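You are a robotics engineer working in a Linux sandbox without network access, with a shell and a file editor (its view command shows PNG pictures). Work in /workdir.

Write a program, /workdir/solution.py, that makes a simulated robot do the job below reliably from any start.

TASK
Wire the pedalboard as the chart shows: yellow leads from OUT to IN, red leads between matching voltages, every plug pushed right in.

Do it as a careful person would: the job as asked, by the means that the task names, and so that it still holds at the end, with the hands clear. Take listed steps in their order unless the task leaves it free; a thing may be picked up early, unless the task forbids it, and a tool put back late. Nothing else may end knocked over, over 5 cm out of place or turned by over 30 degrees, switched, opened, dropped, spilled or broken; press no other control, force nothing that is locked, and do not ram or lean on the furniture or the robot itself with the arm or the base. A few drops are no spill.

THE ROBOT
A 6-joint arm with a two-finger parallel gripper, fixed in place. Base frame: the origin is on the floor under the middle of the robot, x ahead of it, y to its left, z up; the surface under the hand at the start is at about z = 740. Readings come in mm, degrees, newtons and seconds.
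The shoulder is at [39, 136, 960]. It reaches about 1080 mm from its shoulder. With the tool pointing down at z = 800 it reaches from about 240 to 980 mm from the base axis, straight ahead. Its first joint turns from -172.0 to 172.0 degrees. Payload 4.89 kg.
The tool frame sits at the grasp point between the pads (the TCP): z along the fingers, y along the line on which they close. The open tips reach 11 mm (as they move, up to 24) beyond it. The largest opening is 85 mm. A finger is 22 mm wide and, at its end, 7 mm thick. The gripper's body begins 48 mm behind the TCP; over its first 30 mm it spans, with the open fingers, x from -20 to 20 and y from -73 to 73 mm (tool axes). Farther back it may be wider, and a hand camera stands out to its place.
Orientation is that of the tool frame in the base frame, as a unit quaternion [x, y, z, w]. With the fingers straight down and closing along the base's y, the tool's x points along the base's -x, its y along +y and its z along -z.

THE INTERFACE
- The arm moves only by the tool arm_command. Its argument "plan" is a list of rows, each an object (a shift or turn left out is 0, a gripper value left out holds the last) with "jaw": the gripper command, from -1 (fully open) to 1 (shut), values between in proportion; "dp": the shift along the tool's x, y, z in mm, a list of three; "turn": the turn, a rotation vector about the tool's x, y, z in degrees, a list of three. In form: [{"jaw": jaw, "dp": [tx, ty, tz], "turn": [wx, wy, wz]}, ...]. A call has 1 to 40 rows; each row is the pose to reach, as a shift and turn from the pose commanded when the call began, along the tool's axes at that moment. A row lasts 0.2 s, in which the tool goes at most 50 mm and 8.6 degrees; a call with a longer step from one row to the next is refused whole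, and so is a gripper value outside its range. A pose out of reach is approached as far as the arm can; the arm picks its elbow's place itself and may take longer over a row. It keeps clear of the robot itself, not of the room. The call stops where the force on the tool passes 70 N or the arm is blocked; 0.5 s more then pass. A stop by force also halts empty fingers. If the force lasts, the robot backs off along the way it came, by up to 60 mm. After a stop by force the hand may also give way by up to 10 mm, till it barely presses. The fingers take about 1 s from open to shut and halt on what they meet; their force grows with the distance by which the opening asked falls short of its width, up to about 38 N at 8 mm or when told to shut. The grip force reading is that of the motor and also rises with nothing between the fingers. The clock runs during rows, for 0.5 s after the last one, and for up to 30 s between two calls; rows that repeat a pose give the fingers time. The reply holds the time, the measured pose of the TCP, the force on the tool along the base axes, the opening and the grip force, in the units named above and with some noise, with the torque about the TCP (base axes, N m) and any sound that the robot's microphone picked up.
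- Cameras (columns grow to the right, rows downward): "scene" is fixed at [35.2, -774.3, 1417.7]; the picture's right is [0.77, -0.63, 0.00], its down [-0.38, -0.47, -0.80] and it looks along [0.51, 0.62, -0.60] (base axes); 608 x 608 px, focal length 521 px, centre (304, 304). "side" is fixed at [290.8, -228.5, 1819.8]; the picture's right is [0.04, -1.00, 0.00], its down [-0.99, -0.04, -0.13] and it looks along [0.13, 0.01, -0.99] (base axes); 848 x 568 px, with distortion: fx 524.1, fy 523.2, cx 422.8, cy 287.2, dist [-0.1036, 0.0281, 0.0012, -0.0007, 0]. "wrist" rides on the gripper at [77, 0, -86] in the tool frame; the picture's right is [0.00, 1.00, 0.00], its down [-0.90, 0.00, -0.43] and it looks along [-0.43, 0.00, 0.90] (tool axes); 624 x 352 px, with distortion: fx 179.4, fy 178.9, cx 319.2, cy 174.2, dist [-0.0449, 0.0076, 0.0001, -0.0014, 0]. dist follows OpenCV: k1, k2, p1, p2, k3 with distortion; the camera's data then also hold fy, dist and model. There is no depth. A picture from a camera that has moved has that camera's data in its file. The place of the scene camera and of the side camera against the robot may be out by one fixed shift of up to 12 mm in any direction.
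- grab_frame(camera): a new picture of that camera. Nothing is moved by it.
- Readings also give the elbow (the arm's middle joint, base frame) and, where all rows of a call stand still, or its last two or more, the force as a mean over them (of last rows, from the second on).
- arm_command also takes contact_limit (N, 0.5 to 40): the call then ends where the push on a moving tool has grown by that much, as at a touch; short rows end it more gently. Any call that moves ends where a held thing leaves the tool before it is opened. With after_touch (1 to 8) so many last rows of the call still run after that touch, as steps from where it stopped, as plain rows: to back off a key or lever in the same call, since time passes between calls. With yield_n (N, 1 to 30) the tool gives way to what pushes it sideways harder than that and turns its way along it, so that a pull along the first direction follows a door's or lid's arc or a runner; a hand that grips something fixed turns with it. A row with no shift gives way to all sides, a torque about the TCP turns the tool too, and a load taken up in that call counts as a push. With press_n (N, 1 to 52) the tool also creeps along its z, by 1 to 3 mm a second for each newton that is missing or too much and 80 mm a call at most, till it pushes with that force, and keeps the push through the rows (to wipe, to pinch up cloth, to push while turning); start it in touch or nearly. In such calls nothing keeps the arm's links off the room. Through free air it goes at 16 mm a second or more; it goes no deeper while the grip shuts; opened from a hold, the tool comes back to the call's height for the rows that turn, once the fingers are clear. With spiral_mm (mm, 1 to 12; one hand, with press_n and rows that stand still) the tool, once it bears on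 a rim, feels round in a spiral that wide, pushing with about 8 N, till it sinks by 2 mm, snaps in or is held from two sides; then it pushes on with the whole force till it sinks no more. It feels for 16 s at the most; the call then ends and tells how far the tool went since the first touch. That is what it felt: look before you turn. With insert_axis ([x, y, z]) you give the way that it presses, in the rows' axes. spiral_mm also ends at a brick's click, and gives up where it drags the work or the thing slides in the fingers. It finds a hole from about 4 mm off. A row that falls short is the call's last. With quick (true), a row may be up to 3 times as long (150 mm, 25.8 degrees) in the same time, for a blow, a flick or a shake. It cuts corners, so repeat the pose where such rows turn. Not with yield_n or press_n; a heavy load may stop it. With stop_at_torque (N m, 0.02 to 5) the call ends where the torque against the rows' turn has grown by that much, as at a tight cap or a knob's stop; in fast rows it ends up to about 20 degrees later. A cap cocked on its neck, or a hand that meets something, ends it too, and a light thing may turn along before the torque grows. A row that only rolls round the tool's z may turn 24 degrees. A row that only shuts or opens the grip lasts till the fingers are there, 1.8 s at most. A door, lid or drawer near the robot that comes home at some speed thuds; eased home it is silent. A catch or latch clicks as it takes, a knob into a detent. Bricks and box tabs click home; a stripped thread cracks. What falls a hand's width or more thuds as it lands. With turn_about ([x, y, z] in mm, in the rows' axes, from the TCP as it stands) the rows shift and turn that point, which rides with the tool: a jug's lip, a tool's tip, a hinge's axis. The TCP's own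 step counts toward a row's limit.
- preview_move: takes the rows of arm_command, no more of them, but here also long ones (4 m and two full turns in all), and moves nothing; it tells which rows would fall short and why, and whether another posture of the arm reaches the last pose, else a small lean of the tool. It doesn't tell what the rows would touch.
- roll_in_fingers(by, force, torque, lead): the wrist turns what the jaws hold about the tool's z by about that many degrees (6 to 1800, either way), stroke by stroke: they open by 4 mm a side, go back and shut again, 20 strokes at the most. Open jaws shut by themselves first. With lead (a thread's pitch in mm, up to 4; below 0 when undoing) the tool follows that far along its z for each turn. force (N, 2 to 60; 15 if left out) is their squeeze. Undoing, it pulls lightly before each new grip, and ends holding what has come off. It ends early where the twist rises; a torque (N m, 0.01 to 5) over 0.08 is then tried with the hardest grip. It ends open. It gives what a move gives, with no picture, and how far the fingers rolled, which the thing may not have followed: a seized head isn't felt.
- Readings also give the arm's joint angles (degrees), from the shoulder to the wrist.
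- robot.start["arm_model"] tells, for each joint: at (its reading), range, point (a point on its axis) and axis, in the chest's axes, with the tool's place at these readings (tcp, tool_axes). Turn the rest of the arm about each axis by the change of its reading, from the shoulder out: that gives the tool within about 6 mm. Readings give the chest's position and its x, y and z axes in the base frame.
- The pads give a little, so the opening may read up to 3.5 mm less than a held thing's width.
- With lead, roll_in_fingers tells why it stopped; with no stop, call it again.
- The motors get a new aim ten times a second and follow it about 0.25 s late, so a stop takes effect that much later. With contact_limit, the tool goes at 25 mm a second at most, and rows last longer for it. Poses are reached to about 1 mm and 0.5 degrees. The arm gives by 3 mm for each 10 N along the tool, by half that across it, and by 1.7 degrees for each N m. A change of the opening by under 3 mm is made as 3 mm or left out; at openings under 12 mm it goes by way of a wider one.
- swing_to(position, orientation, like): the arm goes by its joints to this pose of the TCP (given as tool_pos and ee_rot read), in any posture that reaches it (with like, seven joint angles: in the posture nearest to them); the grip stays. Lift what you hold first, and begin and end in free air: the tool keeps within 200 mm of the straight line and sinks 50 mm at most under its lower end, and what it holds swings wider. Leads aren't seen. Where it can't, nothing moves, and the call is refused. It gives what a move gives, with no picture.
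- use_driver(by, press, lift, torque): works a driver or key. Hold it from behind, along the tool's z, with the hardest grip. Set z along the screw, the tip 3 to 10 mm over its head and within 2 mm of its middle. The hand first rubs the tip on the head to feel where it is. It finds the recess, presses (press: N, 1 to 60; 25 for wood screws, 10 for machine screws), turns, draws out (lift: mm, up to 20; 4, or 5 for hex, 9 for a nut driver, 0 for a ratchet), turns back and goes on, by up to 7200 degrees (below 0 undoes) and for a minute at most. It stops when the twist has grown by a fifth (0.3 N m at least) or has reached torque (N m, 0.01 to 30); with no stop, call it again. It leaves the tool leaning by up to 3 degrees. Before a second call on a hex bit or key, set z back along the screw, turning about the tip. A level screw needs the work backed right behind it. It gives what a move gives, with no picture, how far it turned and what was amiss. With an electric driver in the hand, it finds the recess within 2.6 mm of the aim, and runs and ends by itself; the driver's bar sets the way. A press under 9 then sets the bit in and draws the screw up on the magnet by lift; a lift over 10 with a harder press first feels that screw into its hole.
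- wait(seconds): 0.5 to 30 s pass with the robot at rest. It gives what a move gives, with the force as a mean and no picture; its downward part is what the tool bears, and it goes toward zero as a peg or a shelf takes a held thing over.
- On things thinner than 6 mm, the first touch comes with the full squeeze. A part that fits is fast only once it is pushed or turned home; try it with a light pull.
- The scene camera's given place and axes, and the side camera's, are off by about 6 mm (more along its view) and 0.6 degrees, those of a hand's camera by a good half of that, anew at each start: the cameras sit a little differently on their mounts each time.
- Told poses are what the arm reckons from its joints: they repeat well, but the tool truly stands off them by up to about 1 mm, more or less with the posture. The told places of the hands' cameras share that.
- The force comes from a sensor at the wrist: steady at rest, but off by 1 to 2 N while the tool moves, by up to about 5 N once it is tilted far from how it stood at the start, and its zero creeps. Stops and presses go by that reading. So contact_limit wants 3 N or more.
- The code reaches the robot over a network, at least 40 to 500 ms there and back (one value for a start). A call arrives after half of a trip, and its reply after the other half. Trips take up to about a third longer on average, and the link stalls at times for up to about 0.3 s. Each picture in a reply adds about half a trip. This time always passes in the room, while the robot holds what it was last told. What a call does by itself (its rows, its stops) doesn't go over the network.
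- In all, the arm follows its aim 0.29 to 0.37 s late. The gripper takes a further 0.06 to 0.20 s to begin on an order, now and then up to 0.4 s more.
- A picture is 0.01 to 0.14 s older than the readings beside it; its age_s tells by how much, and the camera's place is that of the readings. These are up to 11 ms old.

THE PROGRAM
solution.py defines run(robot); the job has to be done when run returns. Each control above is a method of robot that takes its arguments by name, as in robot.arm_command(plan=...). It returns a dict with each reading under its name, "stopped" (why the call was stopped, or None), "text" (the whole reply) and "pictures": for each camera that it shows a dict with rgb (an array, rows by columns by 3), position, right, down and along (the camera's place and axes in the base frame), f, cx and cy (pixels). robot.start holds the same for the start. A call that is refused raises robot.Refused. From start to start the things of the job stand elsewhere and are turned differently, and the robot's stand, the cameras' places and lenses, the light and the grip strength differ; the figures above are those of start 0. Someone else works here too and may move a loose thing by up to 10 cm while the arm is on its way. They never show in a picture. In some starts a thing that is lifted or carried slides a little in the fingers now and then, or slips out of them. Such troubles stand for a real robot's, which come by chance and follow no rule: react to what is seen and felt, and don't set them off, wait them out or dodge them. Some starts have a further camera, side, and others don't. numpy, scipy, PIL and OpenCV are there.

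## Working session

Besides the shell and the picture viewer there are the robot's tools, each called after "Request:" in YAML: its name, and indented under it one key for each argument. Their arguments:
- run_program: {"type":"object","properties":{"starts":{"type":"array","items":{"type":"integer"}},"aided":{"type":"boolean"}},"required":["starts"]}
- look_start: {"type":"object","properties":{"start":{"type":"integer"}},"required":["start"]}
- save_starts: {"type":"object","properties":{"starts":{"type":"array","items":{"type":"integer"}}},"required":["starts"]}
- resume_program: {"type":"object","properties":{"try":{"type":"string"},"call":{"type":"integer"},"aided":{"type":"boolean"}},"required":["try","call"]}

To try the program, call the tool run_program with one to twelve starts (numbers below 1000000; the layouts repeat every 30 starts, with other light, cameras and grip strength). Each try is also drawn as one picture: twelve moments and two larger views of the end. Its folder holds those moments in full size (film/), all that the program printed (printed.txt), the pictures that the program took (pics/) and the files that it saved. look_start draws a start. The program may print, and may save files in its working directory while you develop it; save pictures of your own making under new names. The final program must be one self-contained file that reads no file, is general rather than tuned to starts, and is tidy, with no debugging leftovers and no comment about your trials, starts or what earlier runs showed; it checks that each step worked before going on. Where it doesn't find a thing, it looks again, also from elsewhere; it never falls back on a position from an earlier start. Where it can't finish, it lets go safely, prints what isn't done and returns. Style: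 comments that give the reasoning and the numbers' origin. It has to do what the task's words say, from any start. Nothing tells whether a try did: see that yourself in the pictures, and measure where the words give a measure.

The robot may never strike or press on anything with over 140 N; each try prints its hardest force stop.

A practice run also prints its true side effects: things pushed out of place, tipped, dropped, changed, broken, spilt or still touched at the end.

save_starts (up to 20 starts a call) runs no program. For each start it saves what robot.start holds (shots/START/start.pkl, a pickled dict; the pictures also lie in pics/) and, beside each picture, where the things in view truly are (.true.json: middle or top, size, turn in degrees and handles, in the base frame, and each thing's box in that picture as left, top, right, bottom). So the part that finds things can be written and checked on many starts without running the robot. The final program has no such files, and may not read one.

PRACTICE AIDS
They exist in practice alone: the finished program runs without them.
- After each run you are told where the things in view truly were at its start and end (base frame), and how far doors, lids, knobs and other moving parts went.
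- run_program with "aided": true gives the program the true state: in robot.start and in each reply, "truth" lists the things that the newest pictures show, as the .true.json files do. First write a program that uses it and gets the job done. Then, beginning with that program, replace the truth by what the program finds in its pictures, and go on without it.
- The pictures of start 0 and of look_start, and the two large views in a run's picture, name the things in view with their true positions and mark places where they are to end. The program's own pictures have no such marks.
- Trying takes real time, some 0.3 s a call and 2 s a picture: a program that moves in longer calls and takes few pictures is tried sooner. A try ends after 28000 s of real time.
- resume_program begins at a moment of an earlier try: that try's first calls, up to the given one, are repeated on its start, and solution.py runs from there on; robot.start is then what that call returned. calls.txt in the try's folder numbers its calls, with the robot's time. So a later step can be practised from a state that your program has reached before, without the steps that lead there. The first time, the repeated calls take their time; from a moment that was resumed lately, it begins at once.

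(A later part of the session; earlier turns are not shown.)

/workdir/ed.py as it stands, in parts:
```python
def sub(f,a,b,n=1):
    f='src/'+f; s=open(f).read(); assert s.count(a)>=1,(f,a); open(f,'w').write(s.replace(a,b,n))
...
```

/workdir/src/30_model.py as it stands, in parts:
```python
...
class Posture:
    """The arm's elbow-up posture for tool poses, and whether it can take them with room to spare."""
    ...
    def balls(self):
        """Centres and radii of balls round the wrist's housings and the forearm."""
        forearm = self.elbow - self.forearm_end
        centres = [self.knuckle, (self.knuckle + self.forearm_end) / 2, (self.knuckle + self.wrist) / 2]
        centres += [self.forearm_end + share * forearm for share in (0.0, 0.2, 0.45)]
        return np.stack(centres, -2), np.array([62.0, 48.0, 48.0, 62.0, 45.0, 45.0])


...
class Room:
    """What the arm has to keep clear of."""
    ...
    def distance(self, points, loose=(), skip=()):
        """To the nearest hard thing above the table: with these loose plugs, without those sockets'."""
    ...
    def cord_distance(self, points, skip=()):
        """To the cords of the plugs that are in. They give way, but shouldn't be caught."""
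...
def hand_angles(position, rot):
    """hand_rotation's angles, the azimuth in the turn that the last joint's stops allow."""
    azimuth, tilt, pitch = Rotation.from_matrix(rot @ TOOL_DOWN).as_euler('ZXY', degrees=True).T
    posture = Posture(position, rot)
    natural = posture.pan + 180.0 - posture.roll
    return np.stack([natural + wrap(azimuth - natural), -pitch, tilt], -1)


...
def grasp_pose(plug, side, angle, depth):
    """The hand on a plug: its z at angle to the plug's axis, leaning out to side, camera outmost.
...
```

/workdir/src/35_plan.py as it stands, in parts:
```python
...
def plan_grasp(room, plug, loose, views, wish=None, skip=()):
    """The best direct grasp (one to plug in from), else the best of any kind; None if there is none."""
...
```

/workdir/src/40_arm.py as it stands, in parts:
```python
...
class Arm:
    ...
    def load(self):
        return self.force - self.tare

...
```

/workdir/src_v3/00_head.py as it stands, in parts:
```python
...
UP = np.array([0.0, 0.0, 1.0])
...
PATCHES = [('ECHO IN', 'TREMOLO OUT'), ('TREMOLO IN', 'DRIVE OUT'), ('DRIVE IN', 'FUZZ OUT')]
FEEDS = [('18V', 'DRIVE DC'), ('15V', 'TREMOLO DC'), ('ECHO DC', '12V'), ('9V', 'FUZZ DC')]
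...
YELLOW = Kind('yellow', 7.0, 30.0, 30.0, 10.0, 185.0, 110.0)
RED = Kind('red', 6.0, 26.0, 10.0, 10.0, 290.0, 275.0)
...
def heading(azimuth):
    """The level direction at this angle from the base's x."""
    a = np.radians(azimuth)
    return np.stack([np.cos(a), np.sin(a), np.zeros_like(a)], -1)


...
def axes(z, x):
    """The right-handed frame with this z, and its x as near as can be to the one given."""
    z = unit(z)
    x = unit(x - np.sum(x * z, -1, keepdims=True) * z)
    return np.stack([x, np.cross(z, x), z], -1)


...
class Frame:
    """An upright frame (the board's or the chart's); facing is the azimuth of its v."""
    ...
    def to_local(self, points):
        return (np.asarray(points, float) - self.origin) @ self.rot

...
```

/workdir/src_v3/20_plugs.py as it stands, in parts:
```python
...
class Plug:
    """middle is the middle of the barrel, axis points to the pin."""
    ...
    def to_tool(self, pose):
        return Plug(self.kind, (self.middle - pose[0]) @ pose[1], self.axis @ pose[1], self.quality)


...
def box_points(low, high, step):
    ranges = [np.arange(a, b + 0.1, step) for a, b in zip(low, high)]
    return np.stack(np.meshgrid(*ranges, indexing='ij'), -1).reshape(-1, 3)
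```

```bash
cd /workdir && cat src/10_board.py src/20_plugs.py
```

```text
# ---------------------------------------------------------------------------------------------
# Pictures, and finding the board and the chart in them.
# ---------------------------------------------------------------------------------------------
class View:
    """A picture with its camera. correction: a shift and a turn of the camera in its own axes.

    hand is the tool's pose and the fingers' opening, if the camera rides on it.
    """

    def __init__(self, picture, hand=None, correction=np.zeros(6), gains=1.0):
        self.rgb = np.asarray(picture['rgb'], np.float32)
        self.hand, self.gains = hand, gains
        self.focal = np.array([picture['f'], picture.get('fy', picture['f'])])
        self.centre = np.array([picture['cx'], picture['cy']])
        self.dist = picture.get('dist', np.zeros(5))
        self.told_position = np.array(picture['position'], float)
        told = np.stack([picture['right'], picture['down'], picture['along']], 1)
        self.told_rot = Rotation.from_matrix(told).as_matrix()
        self.cache = {}
        self.correct(correction)

    def correct(self, correction):
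        self.position = self.told_position + self.told_rot @ correction[:3]
        self.rot = self.told_rot @ Rotation.from_rotvec(correction[3:], degrees=True).as_matrix()

    def project(self, points):
        """Pixels of points in the base frame; far outside the picture if they are behind it."""
        local = (np.asarray(points) - self.position) @ self.rot
        depth = np.maximum(local[..., 2], 1.0)
        x, y = local[..., 0] / depth, local[..., 1] / depth
        k1, k2, p1, p2, k3 = self.dist
        r2 = np.minimum(x * x + y * y, 6.0)
        gain = 1 + r2 * (k1 + r2 * (k2 + r2 * k3))
        xd = x * gain + 2 * p1 * x * y + p2 * (r2 + 2 * x * x)
        yd = y * gain + p1 * (r2 + 2 * y * y) + 2 * p2 * x * y
        return np.stack([xd, yd], -1) * self.focal + self.centre

    def shows(self, pixels):
        """Which pixels are in the picture, and not behind the fingers or the palm."""
        col, row = pixels[..., 0], pixels[..., 1]
        height, width = self.rgb.shape[:2]
        inside = (col > 1) & (col < width - 2) & (row > 1) & (row < height - 2)
        if self.hand is not None:
            (position, rot), opening = self.hand
            corners = [(PAD, side * opening / 2, tip_reach(opening)) for side in (-1, 1)]
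            left, right = self.project(position + corners @ rot.T)
            down = row - min(left[1], right[1]) + 4
            aside = np.abs(col - (left[0] + right[0]) / 2) - (right[0] - left[0]) / 2
            # Each finger widens from its tip, faster from its knuckle on; then comes the palm.
            finger = 14 + (0.3 + opening / 400) * down + 2.2 * np.maximum(down - 40 + opening / 12, 0)
            inside &= (down < 0) | (aside > finger) | (aside < 0) & (down < 85)
        return inside


def sample(image, pixels):
    """Bilinear values of an image at pixels given in an array of any shape."""
    flat = np.clip(pixels.reshape(-1, 2), -9, 9999).astype(np.float32)
    count, width = len(flat), min(max(len(flat), 1), 4096)      # remap wants sides under 32767
    flat = np.pad(flat, ((0, -count % width), (0, 0))).reshape(-1, width, 2)
    values = cv2.remap(image, flat, None, cv2.INTER_LINEAR, borderMode=cv2.BORDER_REPLICATE)
    return values.reshape((-1,) + image.shape[2:])[:count].reshape(pixels.shape[:-1] + image.shape[2:])


def tints(rgb):
    """Two opponent colours and a little of the brightness: hardly changed by light or glare."""
    r, g, b = np.moveaxis(np.asarray(rgb, np.float32), -1, 0)
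    total = r + g + b + 60
    return np.stack([(r - g) / total, (g - b) / total, 0.15 * np.log(total)], -1)


def board_pattern():
    """Points on and round the board, and their colours."""
    spots = []
    for u, colour in zip(PEDALS.values(), PEDAL_COLOURS):
        spots += [((u + du, v, 0), colour) for du in (-34, 0, 34) for v in (-92, -60, -32, 8)]
    spots += [((u, v, 0), 'grey') for u in (-120, -60, 0, 60, 120) for v in (52, 85)]
    plate = PLATE_HEIGHT - BOARD_HEIGHT
    spots += [((u, v, plate), 'black') for u in (-200, -170, 170, 200) for v in (65, 90)]
    spots += [((u, v, -BOARD_HEIGHT), 'wood') for u, v in
              [(-260, 80), (260, 80), (-190, 125), (-190, -135), (0, -135), (190, -135)]]
    return np.array([p for p, _ in spots], float), tints([RGB[c] for _, c in spots])


def chart_pattern():
    """Points on the chart, given across it and up its slope, and their colours."""
    spots = []
    for u, colour in zip((-141, -47, 47, 141), PEDAL_COLOURS):
        spots += [((u + du, s), colour) for du in (-30, 0, 30) for s in (68, 100, 136)]
    spots += [((u, s), 'white') for u in (-198, 198) for s in (20, 100, 180, 240)]
    spots += [((u, s), 'white') for u in (-140, -47, 47, 140) for s in (35, 185)]
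    lean = np.radians(CHART_LEAN)
    points = [(u, s * np.sin(lean), s * np.cos(lean)) for (u, s), _ in spots]
    return np.array(points), tints([RGB[c] for _, c in spots])


def pattern_match(views, pattern, poses, z, blur):
    """How well the pattern fits at each pose (x, y, facing): correlations, summed over views."""
    points, wanted = pattern
    u, v = heading(poses[:, 2] - 90.0), heading(poses[:, 2])
    places = points[:, :1] * u[:, None] + points[:, 1:2] * v[:, None]
    places[..., :2] += poses[:, None, :2]
    places[..., 2] = z + points[:, 2]
    total = np.zeros(len(poses))
    for view in views:
        distance = np.linalg.norm(places[len(poses) // 2].mean(0) - view.position)
        image = tints(cv2.GaussianBlur(view.rgb, (0, 0), max(0.7, blur * view.focal[0] / distance)))
        pixels = view.project(places)
        weight = view.shows(pixels)[..., None].astype(np.float32)
        count = weight.sum(1, keepdims=True) + 1e-6
        seen = sample(image, pixels)
        seen = (seen - (seen * weight).sum(1, keepdims=True) / count) * weight
        model = (wanted - (wanted * weight).sum(1, keepdims=True) / count) * weight
        scale = np.sqrt(((seen ** 2).sum((1, 2)) + 0.3) * (wanted.var(0).sum() * len(wanted)))
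        total += (seen * model).sum((1, 2)) / scale
    return total


def find_pattern(views, pattern, z, xs, ys, facings):
    """The best pose of a pattern in a coarse grid of poses, refined twice; and how well it fits."""
    poses = grid(xs, ys, facings)
    step = np.array([xs[1] - xs[0], ys[1] - ys[0], facings[1] - facings[0]], float)
    for _ in range(3):
        parts = np.array_split(poses, 1 + len(poses) // 4000)
        scores = np.concatenate([pattern_match(views, pattern, part, z, max(step[0] / 4, 2.0))
                                 for part in parts])
        best = poses[np.argmax(scores)]
        step = step / 3
        poses = best + grid(*[range(-3, 4)] * 3) * step
    quality = max(pattern_match([view], pattern, best[None], z, 2.0)[0] for view in views)
    return Frame([best[0], best[1], z], best[2]), quality


def find_board(views):
    """Searches all of the table that the arm can work on."""
    return find_pattern(views, board_pattern(), TABLE_Z + BOARD_HEIGHT, np.arange(380, 921, 24),
                        np.arange(-560, 441, 24), np.arange(-40, 41, 10))


def find_chart(views, board):
    """The chart stands somewhere behind the board."""
    x, y = board.origin[:2]
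    return find_pattern(views, chart_pattern(), TABLE_Z, np.arange(x + 70, x + 480, 24),
                        np.arange(y - 500, y + 400, 24), np.arange(-40, 41, 10))


def spot_sockets(view, board, names, reach):
    """Pixels of the open sockets within reach (mm) of their expected places: {name: pixel}.

    The surroundings of each socket are redrawn as if seen from above, where it is a dark disc
    (in a bright ring, if it is a jack) that a template finds to a fraction of a pixel.
    """
    cell, half = 0.5, 14
    span = half + int(reach / cell)
    steps = np.arange(-span, span + 1) * cell
    across, along = np.meshgrid(steps, steps)
    radius = np.hypot(across, along)[span - half:span + half + 1, span - half:span + half + 1]
    template = np.clip((radius - 3.3) / 2 + 0.5, 0, 1).astype(np.float32)
    grey = view.rgb.max(-1)
    found = {}
    for name in names:
        middle = board.socket(name)
        sight = unit(view.position - middle)
        pixels = view.project(middle + across[..., None] * board.u + along[..., None] * board.v)
        if sight[2] < 0.55 or not view.shows(pixels).all():      # too slanted, or hidden
            continue
        match = cv2.matchTemplate(sample(grey, pixels), template, cv2.TM_CCOEFF_NORMED)
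        row, col = np.unravel_index(np.argmax(match), match.shape)
        if match[row, col] < 0.6 or min(row, col) < 1 or max(row, col) > len(match) - 2:
            continue
        offset = []
        for index, (a, b, c) in ((col, match[row, col - 1:col + 2]), (row, match[row - 1:row + 2, col])):
            offset.append((index + 0.5 * (a - c) / min(a - 2 * b + c, -1e-6) + half - span) * cell)
        found[name] = view.project(middle + offset[0] * board.u + offset[1] * board.v)
    return found


def calibrate(views, board):
    """The board's pose and the hand camera's mounting error together, from the sockets in views.

    Returns the board, the camera's correction, the number of sightings and their median misfit.
    """
    guess = np.concatenate([board.origin, [board.facing], np.zeros(6)])
    prior = np.array([3.0, 3.0, 3.0, 0.5, 0.5, 0.5]) / 0.3      # its usual size, per pixel of noise
    for reach in (11, 5, 3):
        sightings = [spot_sockets(view, board, SOCKETS, reach) for view in views]

        def misfit(values):
            frame, errors = Frame(values[:3], values[3]), [values[4:] / prior]
            for view, found in zip(views, sightings):
                view.correct(values[4:])
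                if found:
                    places = np.array([frame.socket(name) for name in found])
                    errors.append((view.project(places) - list(found.values())).ravel())
            return np.concatenate(errors)

        guess = least_squares(misfit, guess, loss='soft_l1', f_scale=0.5).x
        errors = np.abs(misfit(guess)[6:])
        board = Frame(guess[:3], guess[3])
    return board, guess[4:], len(errors) // 2, np.median(errors) if len(errors) else np.inf


# ---------------------------------------------------------------------------------------------
# Finding plugs.
# ---------------------------------------------------------------------------------------------
@dataclass(eq=False)
class Plug:
    """middle is the middle of the barrel, axis points to the pin."""
    kind: Kind
    middle: np.ndarray
    axis: np.ndarray
    quality: float = 1.0

    @property
    def face(self):
        return self.middle + self.kind.barrel / 2 * self.axis

    @property
    def tip(self):
        return self.face + self.kind.pin * self.axis

    @property
    def tail(self):
        return self.middle - (self.kind.barrel / 2 + self.kind.boot) * self.axis

    def moved(self, by):
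        return Plug(self.kind, self.middle + by, self.axis, self.quality)

    def to_base(self, pose):
        return Plug(self.kind, pose[0] + pose[1] @ self.middle, pose[1] @ self.axis, self.quality)

    def to_tool(self, pose):
        return Plug(self.kind, (self.middle - pose[0]) @ pose[1], self.axis @ pose[1], self.quality)


def apart(plug, other):
    """Whether these are two plugs, and not two sightings of one."""
    return np.linalg.norm(plug.middle - other.middle) > 10


def white_balance(views, board):
    """Gains that take a camera's colour cast off, judged by the bare table round the board."""
    spots = board.to_base(grid(np.arange(-380, 381, 20), np.arange(-130, 180, 20), [-BOARD_HEIGHT]))
    spots = spots[box_distance(board.to_local(spots), (0, 0, -BOARD_HEIGHT), (240, 130, 1)) > 0]
    colours = []
    for view in views:
        pixels = view.project(spots)
        colours.append(sample(view.rgb, pixels[view.shows(pixels)]))
    colours = np.concatenate(colours) + 1.0
    wood = np.median(colours / colours[:, 1:2], 0)
    return (np.array(RGB['wood']) / RGB['wood'][1] / wood).astype(np.float32)


def ramp(values, low, high):
    return np.clip((values - low) / (high - low), 0, 1)


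def colour_map(view, kind):
    """For each pixel: how much it has the lead's colour, and how much the boot's (both 0 to 1).

    Ratios are used, so that shade doesn't matter. Each ramp runs from what the table or the
    orange pedal give to what the lead gives.
    """
    if kind not in view.cache:
        r, g, b = np.moveaxis(view.rgb * view.gains, -1, 0)
        bright = np.maximum(np.maximum(r, g), b)
        scale = bright + 12
        if kind is YELLOW:
            colour = ramp((np.minimum(r, g) - b) / scale, 0.30, 0.54) * ramp(g / (r + 1), 0.62, 0.72)
        else:
            colour = ramp((r - np.maximum(g, b)) / scale, 0.22, 0.55) * ramp((g - b) / scale, 0.32, 0.22)
        around = cv2.GaussianBlur(cv2.dilate(bright, np.ones((9, 9))), (0, 0), 3)
        dark = ramp(bright / (around + 1), 0.7, 0.35) * (1 - colour)
        view.cache[kind] = np.stack([colour, dark], -1).astype(np.float32)
    return view.cache[kind]


def plug_quality(views, kind, middles, directions):
    """How much like a plug the pictures look at these poses: about 1 for a real one.

    The barrel has to be coloured and the strips beside it and past its ends not, and the boot
    and the cord's start have to be where they belong.
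    """
    half, r = kind.barrel / 2, kind.radius
    barrel = grid(np.linspace(-half + 3, half - 3, 5), (-0.55 * r, 0, 0.55 * r))
    sides = grid(np.linspace(-half + 2, half - 2, 4), (-r - 2.5, r + 2.5))
    ends = grid((-half - 5, half + 5), (-0.7 * r, 0, 0.7 * r))
    boot = grid((-half - 5, -half - 7.5), (0,))
    cord = grid((-half - kind.boot - 3, -half - kind.boot - 6), (0,))
    spots = np.concatenate([barrel, sides, ends, boot, cord])
    splits = np.cumsum([len(barrel), len(sides), len(ends), len(boot)])
    total, count, worst = 0.0, 0, 9.0
    for view in views:
        across = unit(np.cross(directions, middles - view.position))
        pixels = view.project(middles[..., None, :] + spots[:, :1] * directions[..., None, :]
                              + spots[:, 1:] * across[..., None, :])
        inner, beside, past, black, thin = (part.mean(-2) for part in
                                            np.split(sample(colour_map(view, kind), pixels), splits, -2))
        score = (0.7 * (inner[..., 0] - beside[..., 0] - 0.7 * past[..., 0])
                 + inner[..., 0] * (0.2 * black[..., 1] + 0.15 * thin[..., 0]))
        shown = view.shows(pixels[..., :len(barrel), :]).all(-1)
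        total, count = total + score * shown, count + shown
        worst = np.minimum(worst, np.where(shown, score, 9.0))
    return np.where(count >= min(len(views), 2), 0.7 * total / np.maximum(count, 1) + 0.3 * worst, 0.0)


def pixel_rays(view, pixels):
    """Unit rays through pixels, in the base frame."""
    matrix = np.array([[view.focal[0], 0, view.centre[0]], [0, view.focal[1], view.centre[1]], [0, 0, 1]])
    flat = cv2.undistortPoints(pixels.reshape(-1, 1, 2).astype(float), matrix, np.asarray(view.dist))[:, 0]
    return unit(np.column_stack([flat, np.ones(len(flat))])) @ view.rot.T


def outline_misfit(plug, view, rays, seen):
    """The barrel and the boot, drawn with soft edges along these rays, less what is seen there."""
    kind, offset = plug.kind, plug.middle - view.position
    cosine = rays @ plug.axis
    sine = np.sqrt(np.maximum(1 - cosine ** 2, 0.02))
    aside = np.abs(np.cross(rays, plug.axis) @ offset) / sine       # from the axis to each ray
    along = (cosine * (rays @ offset) - offset @ plug.axis) / sine ** 2
    soft = 2.5 * np.linalg.norm(offset) / view.focal[0]             # edges are 2.5 pixels wide

    def cylinder(middle, half, radius):
        bulge = np.sqrt(np.maximum(radius ** 2 - aside ** 2, 0)) * np.abs(cosine)
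        past_end = (np.abs(along - middle) - half) * sine - bulge
        return ramp(radius - aside, -soft / 2, soft / 2) * ramp(-past_end, -soft / 2, soft / 2)

    barrel = cylinder(0.0, kind.barrel / 2, kind.radius)
    boot = cylinder(-(kind.barrel + kind.boot) / 2, kind.boot / 2, 0.55 * kind.radius) * (1 - barrel)
    return np.concatenate([barrel - seen[:, 0], 0.4 * (boot - seen[:, 1])])


def fit_plug(views, plug, moves, turns, stiffness=0.02):
    """Fits a plug to its outline, moving it only along the moves and turning it toward the turns."""
    kind, data = plug.kind, []
    for view in views:
        ends = view.project(np.array([plug.face, plug.tail]))
        reach = (kind.radius + 5) * view.focal[0] / np.linalg.norm(plug.middle - view.position) * 1.3
        low, high = (ends.min(0) - reach).astype(int), (ends.max(0) + reach).astype(int)
        if view.shows(view.project(plug.middle)) and (high - low).max() < 250:
            pixels = np.stack(np.meshgrid(*map(np.arange, low, high)), -1).reshape(-1, 2).astype(float)
            pixels = pixels[(segment_distance(pixels, *ends) < reach) & view.shows(pixels)]
            data.append((view, pixel_rays(view, pixels), sample(colour_map(view, kind), pixels)))
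    if not data:
        return Plug(kind, plug.middle, plug.axis, 0.0)

    def posed(values):      # a turn is counted as mm at 20 mm from the middle
        return Plug(kind, plug.middle + values[:len(moves)] @ moves,
                    unit(plug.axis + values[len(moves):] @ turns / 20.0))

    def misfit(values):
        return np.concatenate([outline_misfit(posed(values), *d) for d in data] + [stiffness * values])

    fitted = posed(least_squares(lambda x: misfit(x - 10), np.full(len(moves) + len(turns), 10.0),
                                 diff_step=0.01, xtol=1e-3, ftol=1e-4, max_nfev=20).x - 10)
    fitted.quality = float(plug_quality(views, kind, fitted.middle, fitted.axis))
    return fitted


def fit_free(views, plug):
    across = axes(plug.axis, np.array([0.6, 0.48, 0.64])).T[:2]
    return fit_plug(views, plug, np.eye(3), across)


def fit_lying(views, plug):
    return fit_plug(views, plug, np.eye(3)[:2], unit(np.cross(plug.axis, UP))[None])


def barrel_outline(view, plug):
    """Pixels on a barrel's outline, as seen from its cord's side, and the way outward at each."""
    half, radius = plug.kind.barrel / 2, plug.kind.radius
    frame = axes(plug.axis, view.position - plug.middle)
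    sides = grid((-87, 87), np.linspace(4 - half, half - 4, 8))       # angle round it, place along it
    rims = np.concatenate([grid((-45, -30, -15, 15, 30, 45), (half,)), grid((115, 125, 235, 245), (-half,))])

    def pixels_of(spots):
        return view.project(plug.middle + (radius * heading(spots[:, 0]) + spots[:, 1:] * UP) @ frame.T)

    pixels = pixels_of(np.concatenate([sides, rims]))
    normals = unit((pixels_of(np.concatenate([sides + (0, 0.1), rims + (1, 0)])) - pixels)[:, ::-1] * (1, -1))
    return pixels, normals * np.sign(np.sum(normals * (pixels - view.project(plug.middle)), 1))[:, None]


def fit_hanging(view, plug):
    """A hanging plug from one view. Its size tells its distance, so its edges are measured finely:
    each from how the colour passes from inside to outside, which blur doesn't shift."""
    across = axes(plug.axis, view.position - plug.middle).T[:2]
    toward = unit((view.position - plug.middle) * (1, 1, 0))
    steps, values = np.linspace(-3, 3, 25), np.zeros(5)

    def posed(values):
        return Plug(plug.kind, plug.middle + values[:3], unit(plug.axis + values[3:] @ across / 20), plug.quality)

    for _ in range(4):
        pixels, normals = barrel_outline(view, posed(values))
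        profile = sample(view.rgb, pixels[:, None] + steps[:, None] * normals[:, None])
        outside = profile[:, -4:].mean(1)
        contrast = profile[:, :4].mean(1) - outside
        inside = np.sum((profile.mean(1) - outside) * contrast, 1) / (np.sum(contrast ** 2, 1) + 1)
        edges = pixels + normals * ((inside - 0.5) * 6.25 + 0.18)[:, None]      # 0.18: its dim border
        weights = np.minimum(np.linalg.norm(contrast, axis=1) / 100, 1) * view.shows(pixels)

        def misfit(values):     # it hardly leans toward the camera or away from it
            errors = np.sum((barrel_outline(view, posed(values))[0] - edges) * normals, 1)
            return np.append(weights * errors, 10 * posed(values).axis @ toward)

        values = least_squares(misfit, values, loss='soft_l1', f_scale=0.3).x
    return posed(values)


def blob_response(views, kind, points):
    """How much there is a blob of the colour, as thick as a barrel, at each point in all views."""
    response, count = np.full(len(points), 9.0), 0
    for view in views:
        pixels = view.project(points)
        shown = view.shows(pixels)
        if shown.any():
            size = kind.radius * view.focal[0] / np.median(np.linalg.norm(points[shown] - view.position, axis=1))
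            colour = colour_map(view, kind)[..., 0]
            blobs = cv2.GaussianBlur(colour, (0, 0), 0.8 * size) - cv2.GaussianBlur(colour, (0, 0), 3 * size)
            response = np.where(shown, np.minimum(response, sample(blobs, pixels)), response)
            count = count + shown
    return np.where(count >= min(len(views), 2), response, 0.0)


def find_plugs(views, kind, points, lying, most=12):
    """The plugs whose barrels are near any of the points, the clearest first.

    If they are taken to be lying on the table, one view will do; otherwise it takes two.
    """
    if lying:
        directions, nudges = heading(np.arange(0.0, 360.0, 10.0)), grid(*[(-4, -2, 0, 2, 4)] * 2, (0,))
    else:
        index = np.arange(240) + 0.5        # evenly over the sphere, on a golden-angle spiral
        height = 1 - index / 120
        directions = heading(137.508 * index) * np.sqrt(1 - height ** 2)[:, None] + height[:, None] * UP
        nudges = np.concatenate([np.zeros((1, 3)), 3.5 * np.eye(3), -3.5 * np.eye(3)])
    response = blob_response(views, kind, points)
    points, response = points[response > 0.2], response[response > 0.2]
    plugs = []
    for _ in range(3 * most):
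        if not len(points) or len(plugs) >= most:
            break
        peak = points[np.argmax(response)]
        middles, tried = np.broadcast_arrays((peak + nudges)[:, None], directions[None])
        scores = plug_quality(views, kind, middles, tried)
        best = np.unravel_index(np.argmax(scores), scores.shape)
        spent = np.linalg.norm(points - peak, axis=1) < 11
        if scores[best] > 0.35:
            plug = (fit_lying if lying else fit_free)(views, Plug(kind, middles[best], tried[best]))
            if plug.quality > 0.5 and all(apart(plug, other) for other in plugs):
                plugs.append(plug)
                spent |= segment_distance(points, plug.face, plug.tail) < kind.radius + 3
        points, response = points[~spent], response[~spent]
    return sorted(plugs, key=lambda p: -p.quality)


def axial_offset(view, plug, reach=14.0):
    """How much farther along its axis a plug is than was thought; None if it isn't there.

    The step from the barrel to the black boot shows on their centre line against any background.
    """
    kind, half = plug.kind, plug.kind.barrel / 2
    sight = view.position - (plug.middle - half * plug.axis)
    frame = axes(plug.axis, sight)
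    rim = kind.radius if sight @ plug.axis > 0 else 0.65 * kind.radius    # from behind: the boot's
    step, boot, barrel = 0.25, 20, 32           # 5 mm of the boot and 8 mm of the barrel are compared
    offsets = np.arange(-reach - boot * step, reach + barrel * step, step)
    local = grid((rim,), (-1.2, 0, 1.2), offsets - half).reshape(3, -1, 3)
    pixels = view.project(plug.middle + local @ frame.T)
    r, g, b = (sample(view.rgb, pixels) * view.gains).mean(0).T
    strength = np.minimum(r, g) - b if kind is YELLOW else r - np.maximum(g, b)
    colour = sample(colour_map(view, kind), pixels)[..., 0].mean(0)
    bright = np.maximum(r, g)
    best = None
    for i in range(boot, len(offsets) - barrel):
        behind, ahead = slice(i - boot, i - 4), slice(i + 4, i + barrel)
        if (colour[ahead].mean() > 0.6 and strength[behind].mean() < 0.45 * strength[ahead].mean()
                and bright[behind].mean() < 0.6 * bright[ahead].mean() and view.shows(pixels[1, i])):
            rise = strength[i:i + 6].mean() - strength[i - 6:i].mean()
            if best is None or rise > best[0]:
                best = rise, offsets[i] - step / 2


def clutter(views, points):
    """For each point: how much of a lead, of either colour, the views show there (0 to 1)."""
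    most = np.zeros(points.shape[:-1])
    for view in views:
        pixels = view.project(points)
        for kind in (YELLOW, RED):
            most = np.maximum(most, sample(colour_map(view, kind), pixels)[..., 0] * view.shows(pixels))
    return most


def bare(views, points):
    """For each point: 1 if the last view that shows it has bare table there, 0 if not, else 0.5."""
    result = np.full(points.shape[:-1], 0.5)
    for view in views:
        pixels = view.project(points)
        unlike = np.abs(tints(sample(view.rgb, pixels) * view.gains) - tints(RGB['wood']))[..., :2].max(-1)
        result = np.where(view.shows(pixels), ramp(unlike, 0.07, 0.04), result)
    return result


def box_points(low, high, step):
    ranges = [np.arange(a, b + 0.1, step) for a, b in zip(low, high)]
    return np.stack(np.meshgrid(*ranges, indexing='ij'), -1).reshape(-1, 3)
```

```bash
cd /workdir && cat t8.py; diff src_v3/30_model.py src/30_model.py; diff src_v3/35_plan.py src/35_plan.py; cat build.sh ed.py
```

```text
# offline: fetch + carry feasibility
exec(open('dl.py').read())
import time
B=pickle.load(open('boards.pkl','rb')); L=pickle.load(open('leads.pkl','rb'))
class A: pass
def nominal(kind,angle):
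    p=Plug(kind,np.array([600.,0,750]),np.array([1.,0,0])); return p.to_tool(grasp_pose(p,UP,angle,kind.radius-.7))
for s in range(int(sys.argv[1]),30,2):
    o,f,co,cf=B[s]; o=o.copy(); o[2]=805.5; room=Room(Frame(o,f),Frame(co,cf)); b=room.board; out=[]
    j=Job.__new__(Job); j.room=room; j.arm=A(); j.arm.opening=0; j.move=lambda *a,**k:None
    for pair in (L[s] if len(sys.argv)>2 else []):
        P=[Plug(YELLOW if c=='yellow' else RED,m,a) for c,m,a in pair]
        G=[(plan_grasp(room,p,[q for q in P if q is not p],[]),p) for p in P]; G=[g for g in G if g[0]]
        if not G: out.append('NOGRASP'); continue
        g,p=max(G,key=lambda g:g[0].score+50*g[0].direct); j.held=p.to_tool(g.pose); j.arm.pose=g.pose
        try:
            if not g.direct:
                t=time.time(); way=plan_put_down(room,j.held,g.pose[0],[],[]); j.carry_lead(way[0],1)
                out.append('F%s%s %.0fs'%(hand_angles(*g.pose)[:2].round(),show(room,j.held.to_base(way[-1])),time.time()-t))
            elif p.kind is YELLOW:
                for pr in PATCHES[::2]: j.carry_lead(upright_pose(j.held,(b.socket(pr[0])+b.socket(pr[1]))/2+115*UP,plan_lean(room,j.held,pr[0],f+180)[1]),1)
        except Setback as e: out.append(str(e))
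    for p in PATCHES:
        for n in p: room.seated[n]=YELLOW
    for first,second in FEEDS:
        laid=plan_laying(room,first,[],[],nominal(RED,36)); g=plan_grasp(room,laid,[],[]); room.seated[first]=RED
        held=laid.to_tool(g.pose); anchor=room.plug_in(first,RED).tail
        lean=plan_lean(room,held,second,azimuth_of(b.socket(second)-anchor))[1]
        r=plan_carry(room,shifted(g.pose,60*UP-15*laid.axis),upright_pose(held,b.socket(second)+14*UP,lean),Load(held,anchor))
        out.append('L%d a%d %d/%d/%d |'%((azimuth_of(laid.axis)-f)%360,90-hand_angles(*g.pose)[1]+.5,b.to_local(r[0][0])[2],hand_angles(*r[0])[1].round(),wrap(lean-azimuth_of(b.socket(second)-anchor))) if r else 'X'); room.seated[second]=RED
    print(s,' '.join(out),flush=True)
150a151,159
>     def tangle(self, points):
>         """How deep the points are in the space where finished power leads may stand in loops."""
>         depth = np.zeros(points.shape[:-1])
>         for pair in FEEDS:
>             if all(name in self.seated for name in pair):
>                 ends = [self.board.socket(name) + 70 * UP for name in pair]
>                 depth = np.maximum(depth, 90 - segment_distance(points, *ends))
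>         return depth
> 
162c171
<                  self.cord_distance(hand, skip) - balls[:, 3]]
---
>                  self.cord_distance(centres, skip) - radii]
39c39,40
<     slack = route_slack(room, *interpolate([corners[0], *corners], 15.0, 4.0), opening, load, skip)
---
>     positions, rots = interpolate([corners[0], *corners], 15.0, 4.0)
>     slack = route_slack(room, positions, rots, opening, load, skip)
43c44,45
<     return len(slack) + 2 * len(corners) + 0.03 * np.sum(np.maximum(20 - slack, 0) ** 2)
---
>     return (len(slack) + 2 * len(corners) + 0.03 * np.sum(np.maximum(20 - slack, 0) ** 2)
>             + 0.1 * room.tangle(positions + TIP * rots[..., 2]).sum())
108c110
<     score = (wish(sights) - turns / 600 - 0.03 * np.maximum(25 - slack, 0)
---
>     score = (wish(sights) - turns / 600 - 0.03 * np.maximum(25 - slack, 0) - 0.03 * room.tangle(poses[0])
114,116c116,119
< def plan_lean(room, held, name, wish, skip=()):
<     """A score, and the azimuth near wish to which the hand can lean while it plugs in here."""
<     leans = room.board.facing + np.arange(0.0, 360.0, 7.5)
---
> def plan_lean(room, held, name, wish, spread=75, skip=()):
>     """A score (-99 if it can't be done), and the azimuth near wish to which the hand can lean
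>     while it plugs in here."""
>     leans = wish + np.arange(-spread, spread + 1, 7.5)
159,160c162,163
<     score = np.where((free.pads > -1.0) & (free.rest > 2) & (free.table > 0) & (rots[:, 2, 2] < -0.25),
<                      score, -np.inf)
---
>     score = np.where((free.pads > -1.0) & (free.rest > 2) & (free.table > 0) & (free.cords > -20)
>                      & (rots[:, 2, 2] < -0.25), score, -np.inf)
165,166c168,169
< def ease_of_taking(room, plug, loose):
<     """How well a plug that is to be laid like this can be taken, should it lie a little differently."""
---
> def ease_of_taking(room, plug, loose, spread):
>     """How well a plug that is to be laid like this can be taken, should its cord turn it by spread."""
168c171
<                          loose, []) for turn in (-15, 0, 15)]
---
>                          loose, []) for turn in (-spread, 0, spread)]
187c190
<             ways.append((score + 2 * ease_of_taking(room, plug, loose), way))
---
>             ways.append((score + 2 * ease_of_taking(room, plug, loose, 35), way))
193c196
< def plan_laying(room, name, loose, views):
---
> def plan_laying(room, name, loose, views, held=None):
196c199,200
<     Dragged behind the plug that is held, it comes to lie 240 mm away, pointing away.
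---
>     Dragged behind the plug that is held, it comes to lie 240 mm away, pointing away. The cord
>     has to leave the hand at its back, so the hand must be able to lean the other way.
207,208c211,213
<         score = ease_of_taking(room, plug, loose) - 60 * clutter(views, spot).mean()
<         if best is None or score > best[0]:
---
>         room_to_lean = plan_lean(room, held, name, azimuth_of(-away), 60)[0] if held else 0.0
>         score = ease_of_taking(room, plug, loose, 15) - 60 * clutter(views, spot).mean() + 0.5 * room_to_lean
>         if room_to_lean > -50 and (best is None or score > best[0]):
#!/bin/bash
# build.sh [driver]  : dev build ; build.sh final : without DEV lines
cd /workdir
if [ "$1" = final ]; then cat src/[0-9]*.py | grep -v '# DEV$' > solution.py
else cat src/[0-9]*.py src/dev.py $1 > solution.py; fi
python3 -m py_compile solution.py
def sub(f,a,b,n=1):
    f='src/'+f; s=open(f).read(); assert s.count(a)>=1,(f,a); open(f,'w').write(s.replace(a,b,n))
def between(f,a,b,new):
    f='src/'+f; s=open(f).read(); i=s.index(a); j=s.index(b,i) if b else len(s); open(f,'w').write(s[:i]+new+s[j:])
H,B,P,M,L,A,J='00_head.py','10_board.py','20_plugs.py','30_model.py','35_plan.py','40_arm.py','50_job.py'
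```

```bash
cd /workdir && ls runs | tail -8; ls runs/019*13* | head -20; grep -h "leant" -r runs/019*/log.txt runs/019*/printed.txt runs/019*/calls.txt | cut -c1-260 | head -20; cat lg.py
```

```text
018_start0
018_start13
018_start2
018_start25
019_start0
019_start13
019_start2
019_start25
calls.txt
film
film.png
k001.pkl
k002.pkl
k003.pkl
k004.pkl
k005.pkl
k006.pkl
k007.pkl
k008.pkl
k009.pkl
k010.pkl
k011.pkl
k012.pkl
k013.pkl
k014.pkl
k015.pkl
k016.pkl
k017.pkl
   t358 (5.9/0.1) 2r  p [721.1, 131.0, 780.5] F [-1.1, 2.0, 1.5] w 23.5 e0.5/0.34 ['the forearm leant on something, up to 5 N']
   t360 (7.1/0.0) 5r {'contact_limit': 8.0} p [721.0, 131.2, 765.7] F [-0.4, 1.5, 0.8] w 23.5 e0.7/0.34 ['the forearm leant on something, up to 7 N']
   t361 (6.4/0.0) 2r  p [720.9, 131.2, 765.7] F [-0.2, 1.5, 1.0] w 11.5 e0.7/0.34 ['the forearm leant on something, up to 7 N']
   t382 (78.6/0.1) 40r {'contact_limit': 7.0} p [600.1, -89.8, 1047.5] F [-0.1, 0.8, 0.0] w 11.5 e1.0/0.28 ['the forearm leant on something, up to 5 N']
   t572 (10.5/0.0) 5r {'contact_limit': 8.0} p [933.3, 93.1, 766.1] F [1.7, 0.0, 2.4] w 24.0 e1.1/0.35 ['the forearm leant on something, up to 7 N']
   t574 (7.9/0.0) 2r  p [933.0, 92.8, 766.4] F [0.8, -0.6, 3.6] w 11.5 e1.3/0.15 ['the forearm leant on something, up to 6 N']
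   t596 (86.8/0.1) 40r {'contact_limit': 7.0} p [835.4, -111.5, 996.0] F [-0.7, 0.7, 1.4] w 12.0 e1.3/0.19 ['the forearm leant on something, up to 5 N']
   t397 (5.0/0.0) 4r {'contact_limit': 8.0} p [746.7, 322.8, 764.7] F [0.7, -0.3, -1.0] w 23.6 e0.8/0.36 ['the forearm leant on something, up to 9 N']
   t399 (6.3/0.0) 2r  p [746.6, 322.8, 764.9] F [0.9, -0.2, -1.2] w 11.5 e1.0/0.27 ['the forearm leant on something, up to 7 N']
   t422 (75.6/0.1) 40r {'contact_limit': 7.0} p [759.5, 4.4, 977.2] F [-0.2, -0.5, 0.0] w 11.5 e1.1/0.27 ['the forearm leant on something, up to 5 N']
import sys,glob,re,signal
signal.signal(signal.SIGPIPE,signal.SIG_DFL)
# lg.py RUN_START [from_k to_k] [-t] : compact log; -t with the calls
n=sys.argv[1].split('_'); d=glob.glob('runs/%03d_start%s'%(int(n[0]),n[1]))[0]
a=[int(x) for x in sys.argv[2:] if x.isdigit()] or [0,9999]; T='-t' in sys.argv
k=0; call=0; out=[]
for l in open(d+'/log.txt'):
    l=l.rstrip()
    m=re.match(r'   k(\d+)',l)
    if m: k=int(m[1]); call+=1; continue
    if l.startswith('   t'):
        call+=1
        l=re.sub(r"'stops so far[^']*'(, )?",'',l).replace('[]','')
        if a[0]<=k<=a[1] and (T or ("['" in l and 'snap' not in l)): print('   c%d'%call,re.sub(r'\(.*?/.*?\) ','',l.strip(),count=1)[:170])
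    elif a[0]<=k<=a[1]: print('k%d c%d'%(k,call),l.replace('np.float64','').replace("'",'')[:170])
```

```bash
cd /workdir && python3 - <<'E'
from ed import *
sub(M,"self.cord_distance(centres, skip) - radii]","self.cord_distance(hand, skip) - balls[:, 3]]")
sub(L,""" & (free.table > 0) & (free.cords > -20)
                     & (rots[:, 2, 2] < -0.25), score, -np.inf)""",""" & (free.table > 0) & (rots[:, 2, 2] < -0.25),
                     score, -np.inf)""")
E
./build.sh d_none.py; cat dl.py | head -20; cat > t12.py <<'E'
exec(open('dl.py').read())
B=pickle.load(open('boards.pkl','rb'))
def nominal(kind,angle):
    p=Plug(kind,np.array([600.,0,750]),np.array([1.,0,0])); return p.to_tool(grasp_pose(p,UP,angle,kind.radius-.7))
for s in (0,2,13,14,25,7):
    o,f,co,cf=B[s]; o=o.copy(); o[2]=805.5; room=Room(Frame(o,f),Frame(co,cf)); b=room.board
    for p in PATCHES:
        for n in p: room.seated[n]=YELLOW
    print(s,o.round(),round(f))
    for first,second in FEEDS:
      for nm in (first,second):
        socket=b.socket(nm); out=[]
        for az in np.arange(0,360,15.):
            away=heading(f+az)
            plug = Plug(RED, np.append((socket + 240 * away)[:2], room.table + RED.radius), away)
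            spot = plug.middle + box_points((-40, -20, 0), (70, 20, 0), 4) @ axes(UP, away).T
            cord = socket + np.linspace(15, 150, 20)[:, None] * away + 35 * UP
            if (b.to_local(spot)[:, 1].min() < -110 or room.distance(spot).min() < 5 or min(room.distance(cord).min(), room.cord_distance(cord).min()) < 6): continue
            g=plan_grasp(room,plug,[],[])
            if not g or not g.direct: continue
            c,r=Posture(*g.pose).balls()
            out.append('%d:a%d/%d'%(az,90-hand_angles(*g.pose)[1]+.5,(room.cord_distance(c)-r).min()))
        print('  ',nm,' '.join(out))
      room.seated[first]=RED; room.seated[second]=RED
E
python3 t12.py
```

```text
import glob,pickle,sys
exec(''.join(open(f).read() for f in sorted(glob.glob('/workdir/src/[0-9]*.py'))))
def log(*a): print(*a)
def rundir(n):
    n=str(n).split('_'); return glob.glob('/workdir/runs/%03d_start%s'%(int(n[0]),n[1] if len(n)>1 else '*'))[0]
def kept(n,k,corr=None):
    d=pickle.load(open(rundir(n)+'/k%03d.pkl'%k,'rb')); d['rgb']=cv2.imdecode(d['jpg'],1)
    w=d['camera']=='wrist'
    v=View(d,(d['tool'],d['width']) if w else None,(d['correction'] if corr is None else corr) if w else np.zeros(6),d.get('gains',1.0) if w else 1.0); v.d=d; return v
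def save(ims,cols,name='a',sc=1):
    ims=[cv2.resize(np.clip(i,0,255).astype(np.uint8),None,fx=sc,fy=sc,interpolation=cv2.INTER_CUBIC if sc>=1 else cv2.INTER_AREA) for i in ims]
    while len(ims)%cols: ims.append(ims[0]*0)
    out=np.vstack([np.hstack(ims[i:i+cols]) for i in range(0,len(ims),cols)])
    cv2.imwrite(f'/workdir/v/{name}.jpg',out[...,::-1] if out.ndim==3 else out,[1,90]); print(out.shape)
def show(room,p):
    m=room.board.to_local(p.middle); a=p.axis@room.board.rot
    return '(%.0f %.0f %.1f az%.0f el%.0f q%.2f)'%(*m,np.degrees(np.arctan2(-a[0],a[1]))%360,np.degrees(np.arcsin(a[2])),p.quality)
0 [ 524. -157.  806.] -1
   18V 15:a55/-22 30:a55/-30 45:a55/-35 60:a48/-53 75:a42/-33 90:a36/-41 105:a55/25 300:a55/-44
   DRIVE DC 30:a55/-49 300:a55/-48
   15V 30:a55/-42 45:a55/-56 60:a48/-51 75:a55/-22 285:a55/-42 300:a55/-51
   TREMOLO DC 15:a55/-63 45:a55/-35 60:a55/-18
   ECHO DC 0:a55/-47 15:a55/-45 30:a55/-39 45:a48/-6 60:a48/11 75:a42/36 90:a42/42 105:a42/46
   12V 45:a48/-45 60:a42/-36 270:a55/-43 285:a55/-46 300:a55/-38
   9V 45:a48/-41 60:a42/-52 255:a55/-54 270:a55/-56 285:a55/-32 300:a55/-15
   FUZZ DC 255:a48/4 270:a55/3 285:a55/-9 300:a55/-20
2 [ 751. -155.  806.] 1
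   18V 30:a55/-26 45:a55/-35 60:a48/-51 75:a42/-38 90:a36/-47 105:a55/22
   DRIVE DC 30:a55/-59
   15V 30:a55/-34 45:a55/-51 60:a48/-52 75:a55/-28
   TREMOLO DC 0:a55/-58 15:a55/-64 45:a55/-38 60:a55/-21
   ECHO DC 15:a55/-46 30:a55/-41 45:a48/-9 60:a48/9 75:a42/35 90:a42/41 105:a42/45
   12V 30:a55/-41 45:a55/-39 60:a48/-48 270:a55/-53
   9V 45:a55/-53 60:a42/-58 255:a55/-38 270:a55/-63
   FUZZ DC 255:a48/24 270:a48/8 285:a55/6
13 [ 649. -189.  806.] 3
   18V 15:a55/-28 30:a55/-34 45:a55/-38 60:a48/-50 75:a36/-41 90:a36/-35 105:a55/29
   DRIVE DC 30:a55/-48
   15V 15:a55/-35 30:a55/-46 45:a55/-54 60:a48/-50 75:a55/-17
   TREMOLO DC 0:a55/-55 15:a55/-62 45:a55/-32 60:a55/-15
   ECHO DC 0:a55/-44 15:a55/-37 30:a48/-8 45:a48/6 60:a42/32 75:a42/40 90:a42/46 105:a42/49
   12V 30:a55/-39 45:a48/-46 60:a42/-38 270:a55/-44
   9V 60:a42/-52 255:a55/-51 270:a55/-58
   FUZZ DC 255:a48/9 270:a55/8 285:a55/-5
14 [ 764. -139.  806.] -7
   18V 15:a55/-39 30:a55/-29 45:a55/-24 60:a55/-38 75:a48/-56 90:a36/-46 105:a55/9
   DRIVE DC 30:a55/-58 300:a55/-38
   15V 30:a55/-21 45:a55/-33 60:a55/-52 75:a55/-39 285:a55/-57
   TREMOLO DC 15:a55/-65 45:a55/-39 60:a55/-27
   ECHO DC 15:a55/-52 30:a55/-56 45:a55/-46 60:a48/-13 75:a42/14 90:a42/29 105:a42/40 345:a55/-62
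   12V 45:a55/-42 60:a48/-57 270:a55/-50 285:a55/-54
   9V 45:a55/-51 60:a48/-52 255:a55/-26 270:a55/-54 285:a55/-49
   FUZZ DC 255:a48/33 270:a48/21 285:a55/18 300:a55/2
25 [681.   8. 806.] 0
   18V 15:a55/-18 30:a55/-15 45:a55/-13 60:a55/-31 75:a48/-66 90:a42/-46 105:a55/-3
   DRIVE DC 15:a55/-65 30:a55/-57
   15V 15:a55/-11 30:a55/-9 45:a55/-24 60:a55/-44 75:a55/-44
   TREMOLO DC 15:a55/-64 45:a55/-40 60:a55/-30
   ECHO DC 30:a55/-49 45:a55/-61 60:a55/-42 75:a48/-9 90:a42/16 105:a42/28 345:a55/-63
   12V 30:a55/-19 45:a55/-35 60:a55/-48 270:a55/-48
   9V 45:a55/-45 60:a48/-53 255:a55/-24 270:a55/-51
   FUZZ DC 255:a42/18 270:a48/22 285:a55/18
7 [ 617. -173.  806.] 1
   18V 15:a55/-23 30:a55/-32 45:a55/-33 60:a48/-52 75:a42/-31 90:a36/-40 105:a55/26
   DRIVE DC 30:a55/-51 300:a55/-47
   15V 30:a55/-42 45:a55/-56 60:a48/-51 75:a55/-21 285:a55/-44
   TREMOLO DC 15:a55/-63 45:a55/-35 60:a55/-17
   ECHO DC 0:a55/-46 15:a55/-42 30:a55/-34 45:a48/-1 60:a42/28 75:a42/38 90:a42/44 105:a42/47
   12V 45:a48/-45 60:a42/-36 270:a55/-45 285:a55/-45
   9V 60:a42/-54 255:a55/-49 270:a55/-60
   FUZZ DC 255:a48/11 270:a55/9 285:a55/-4 300:a55/-17
```

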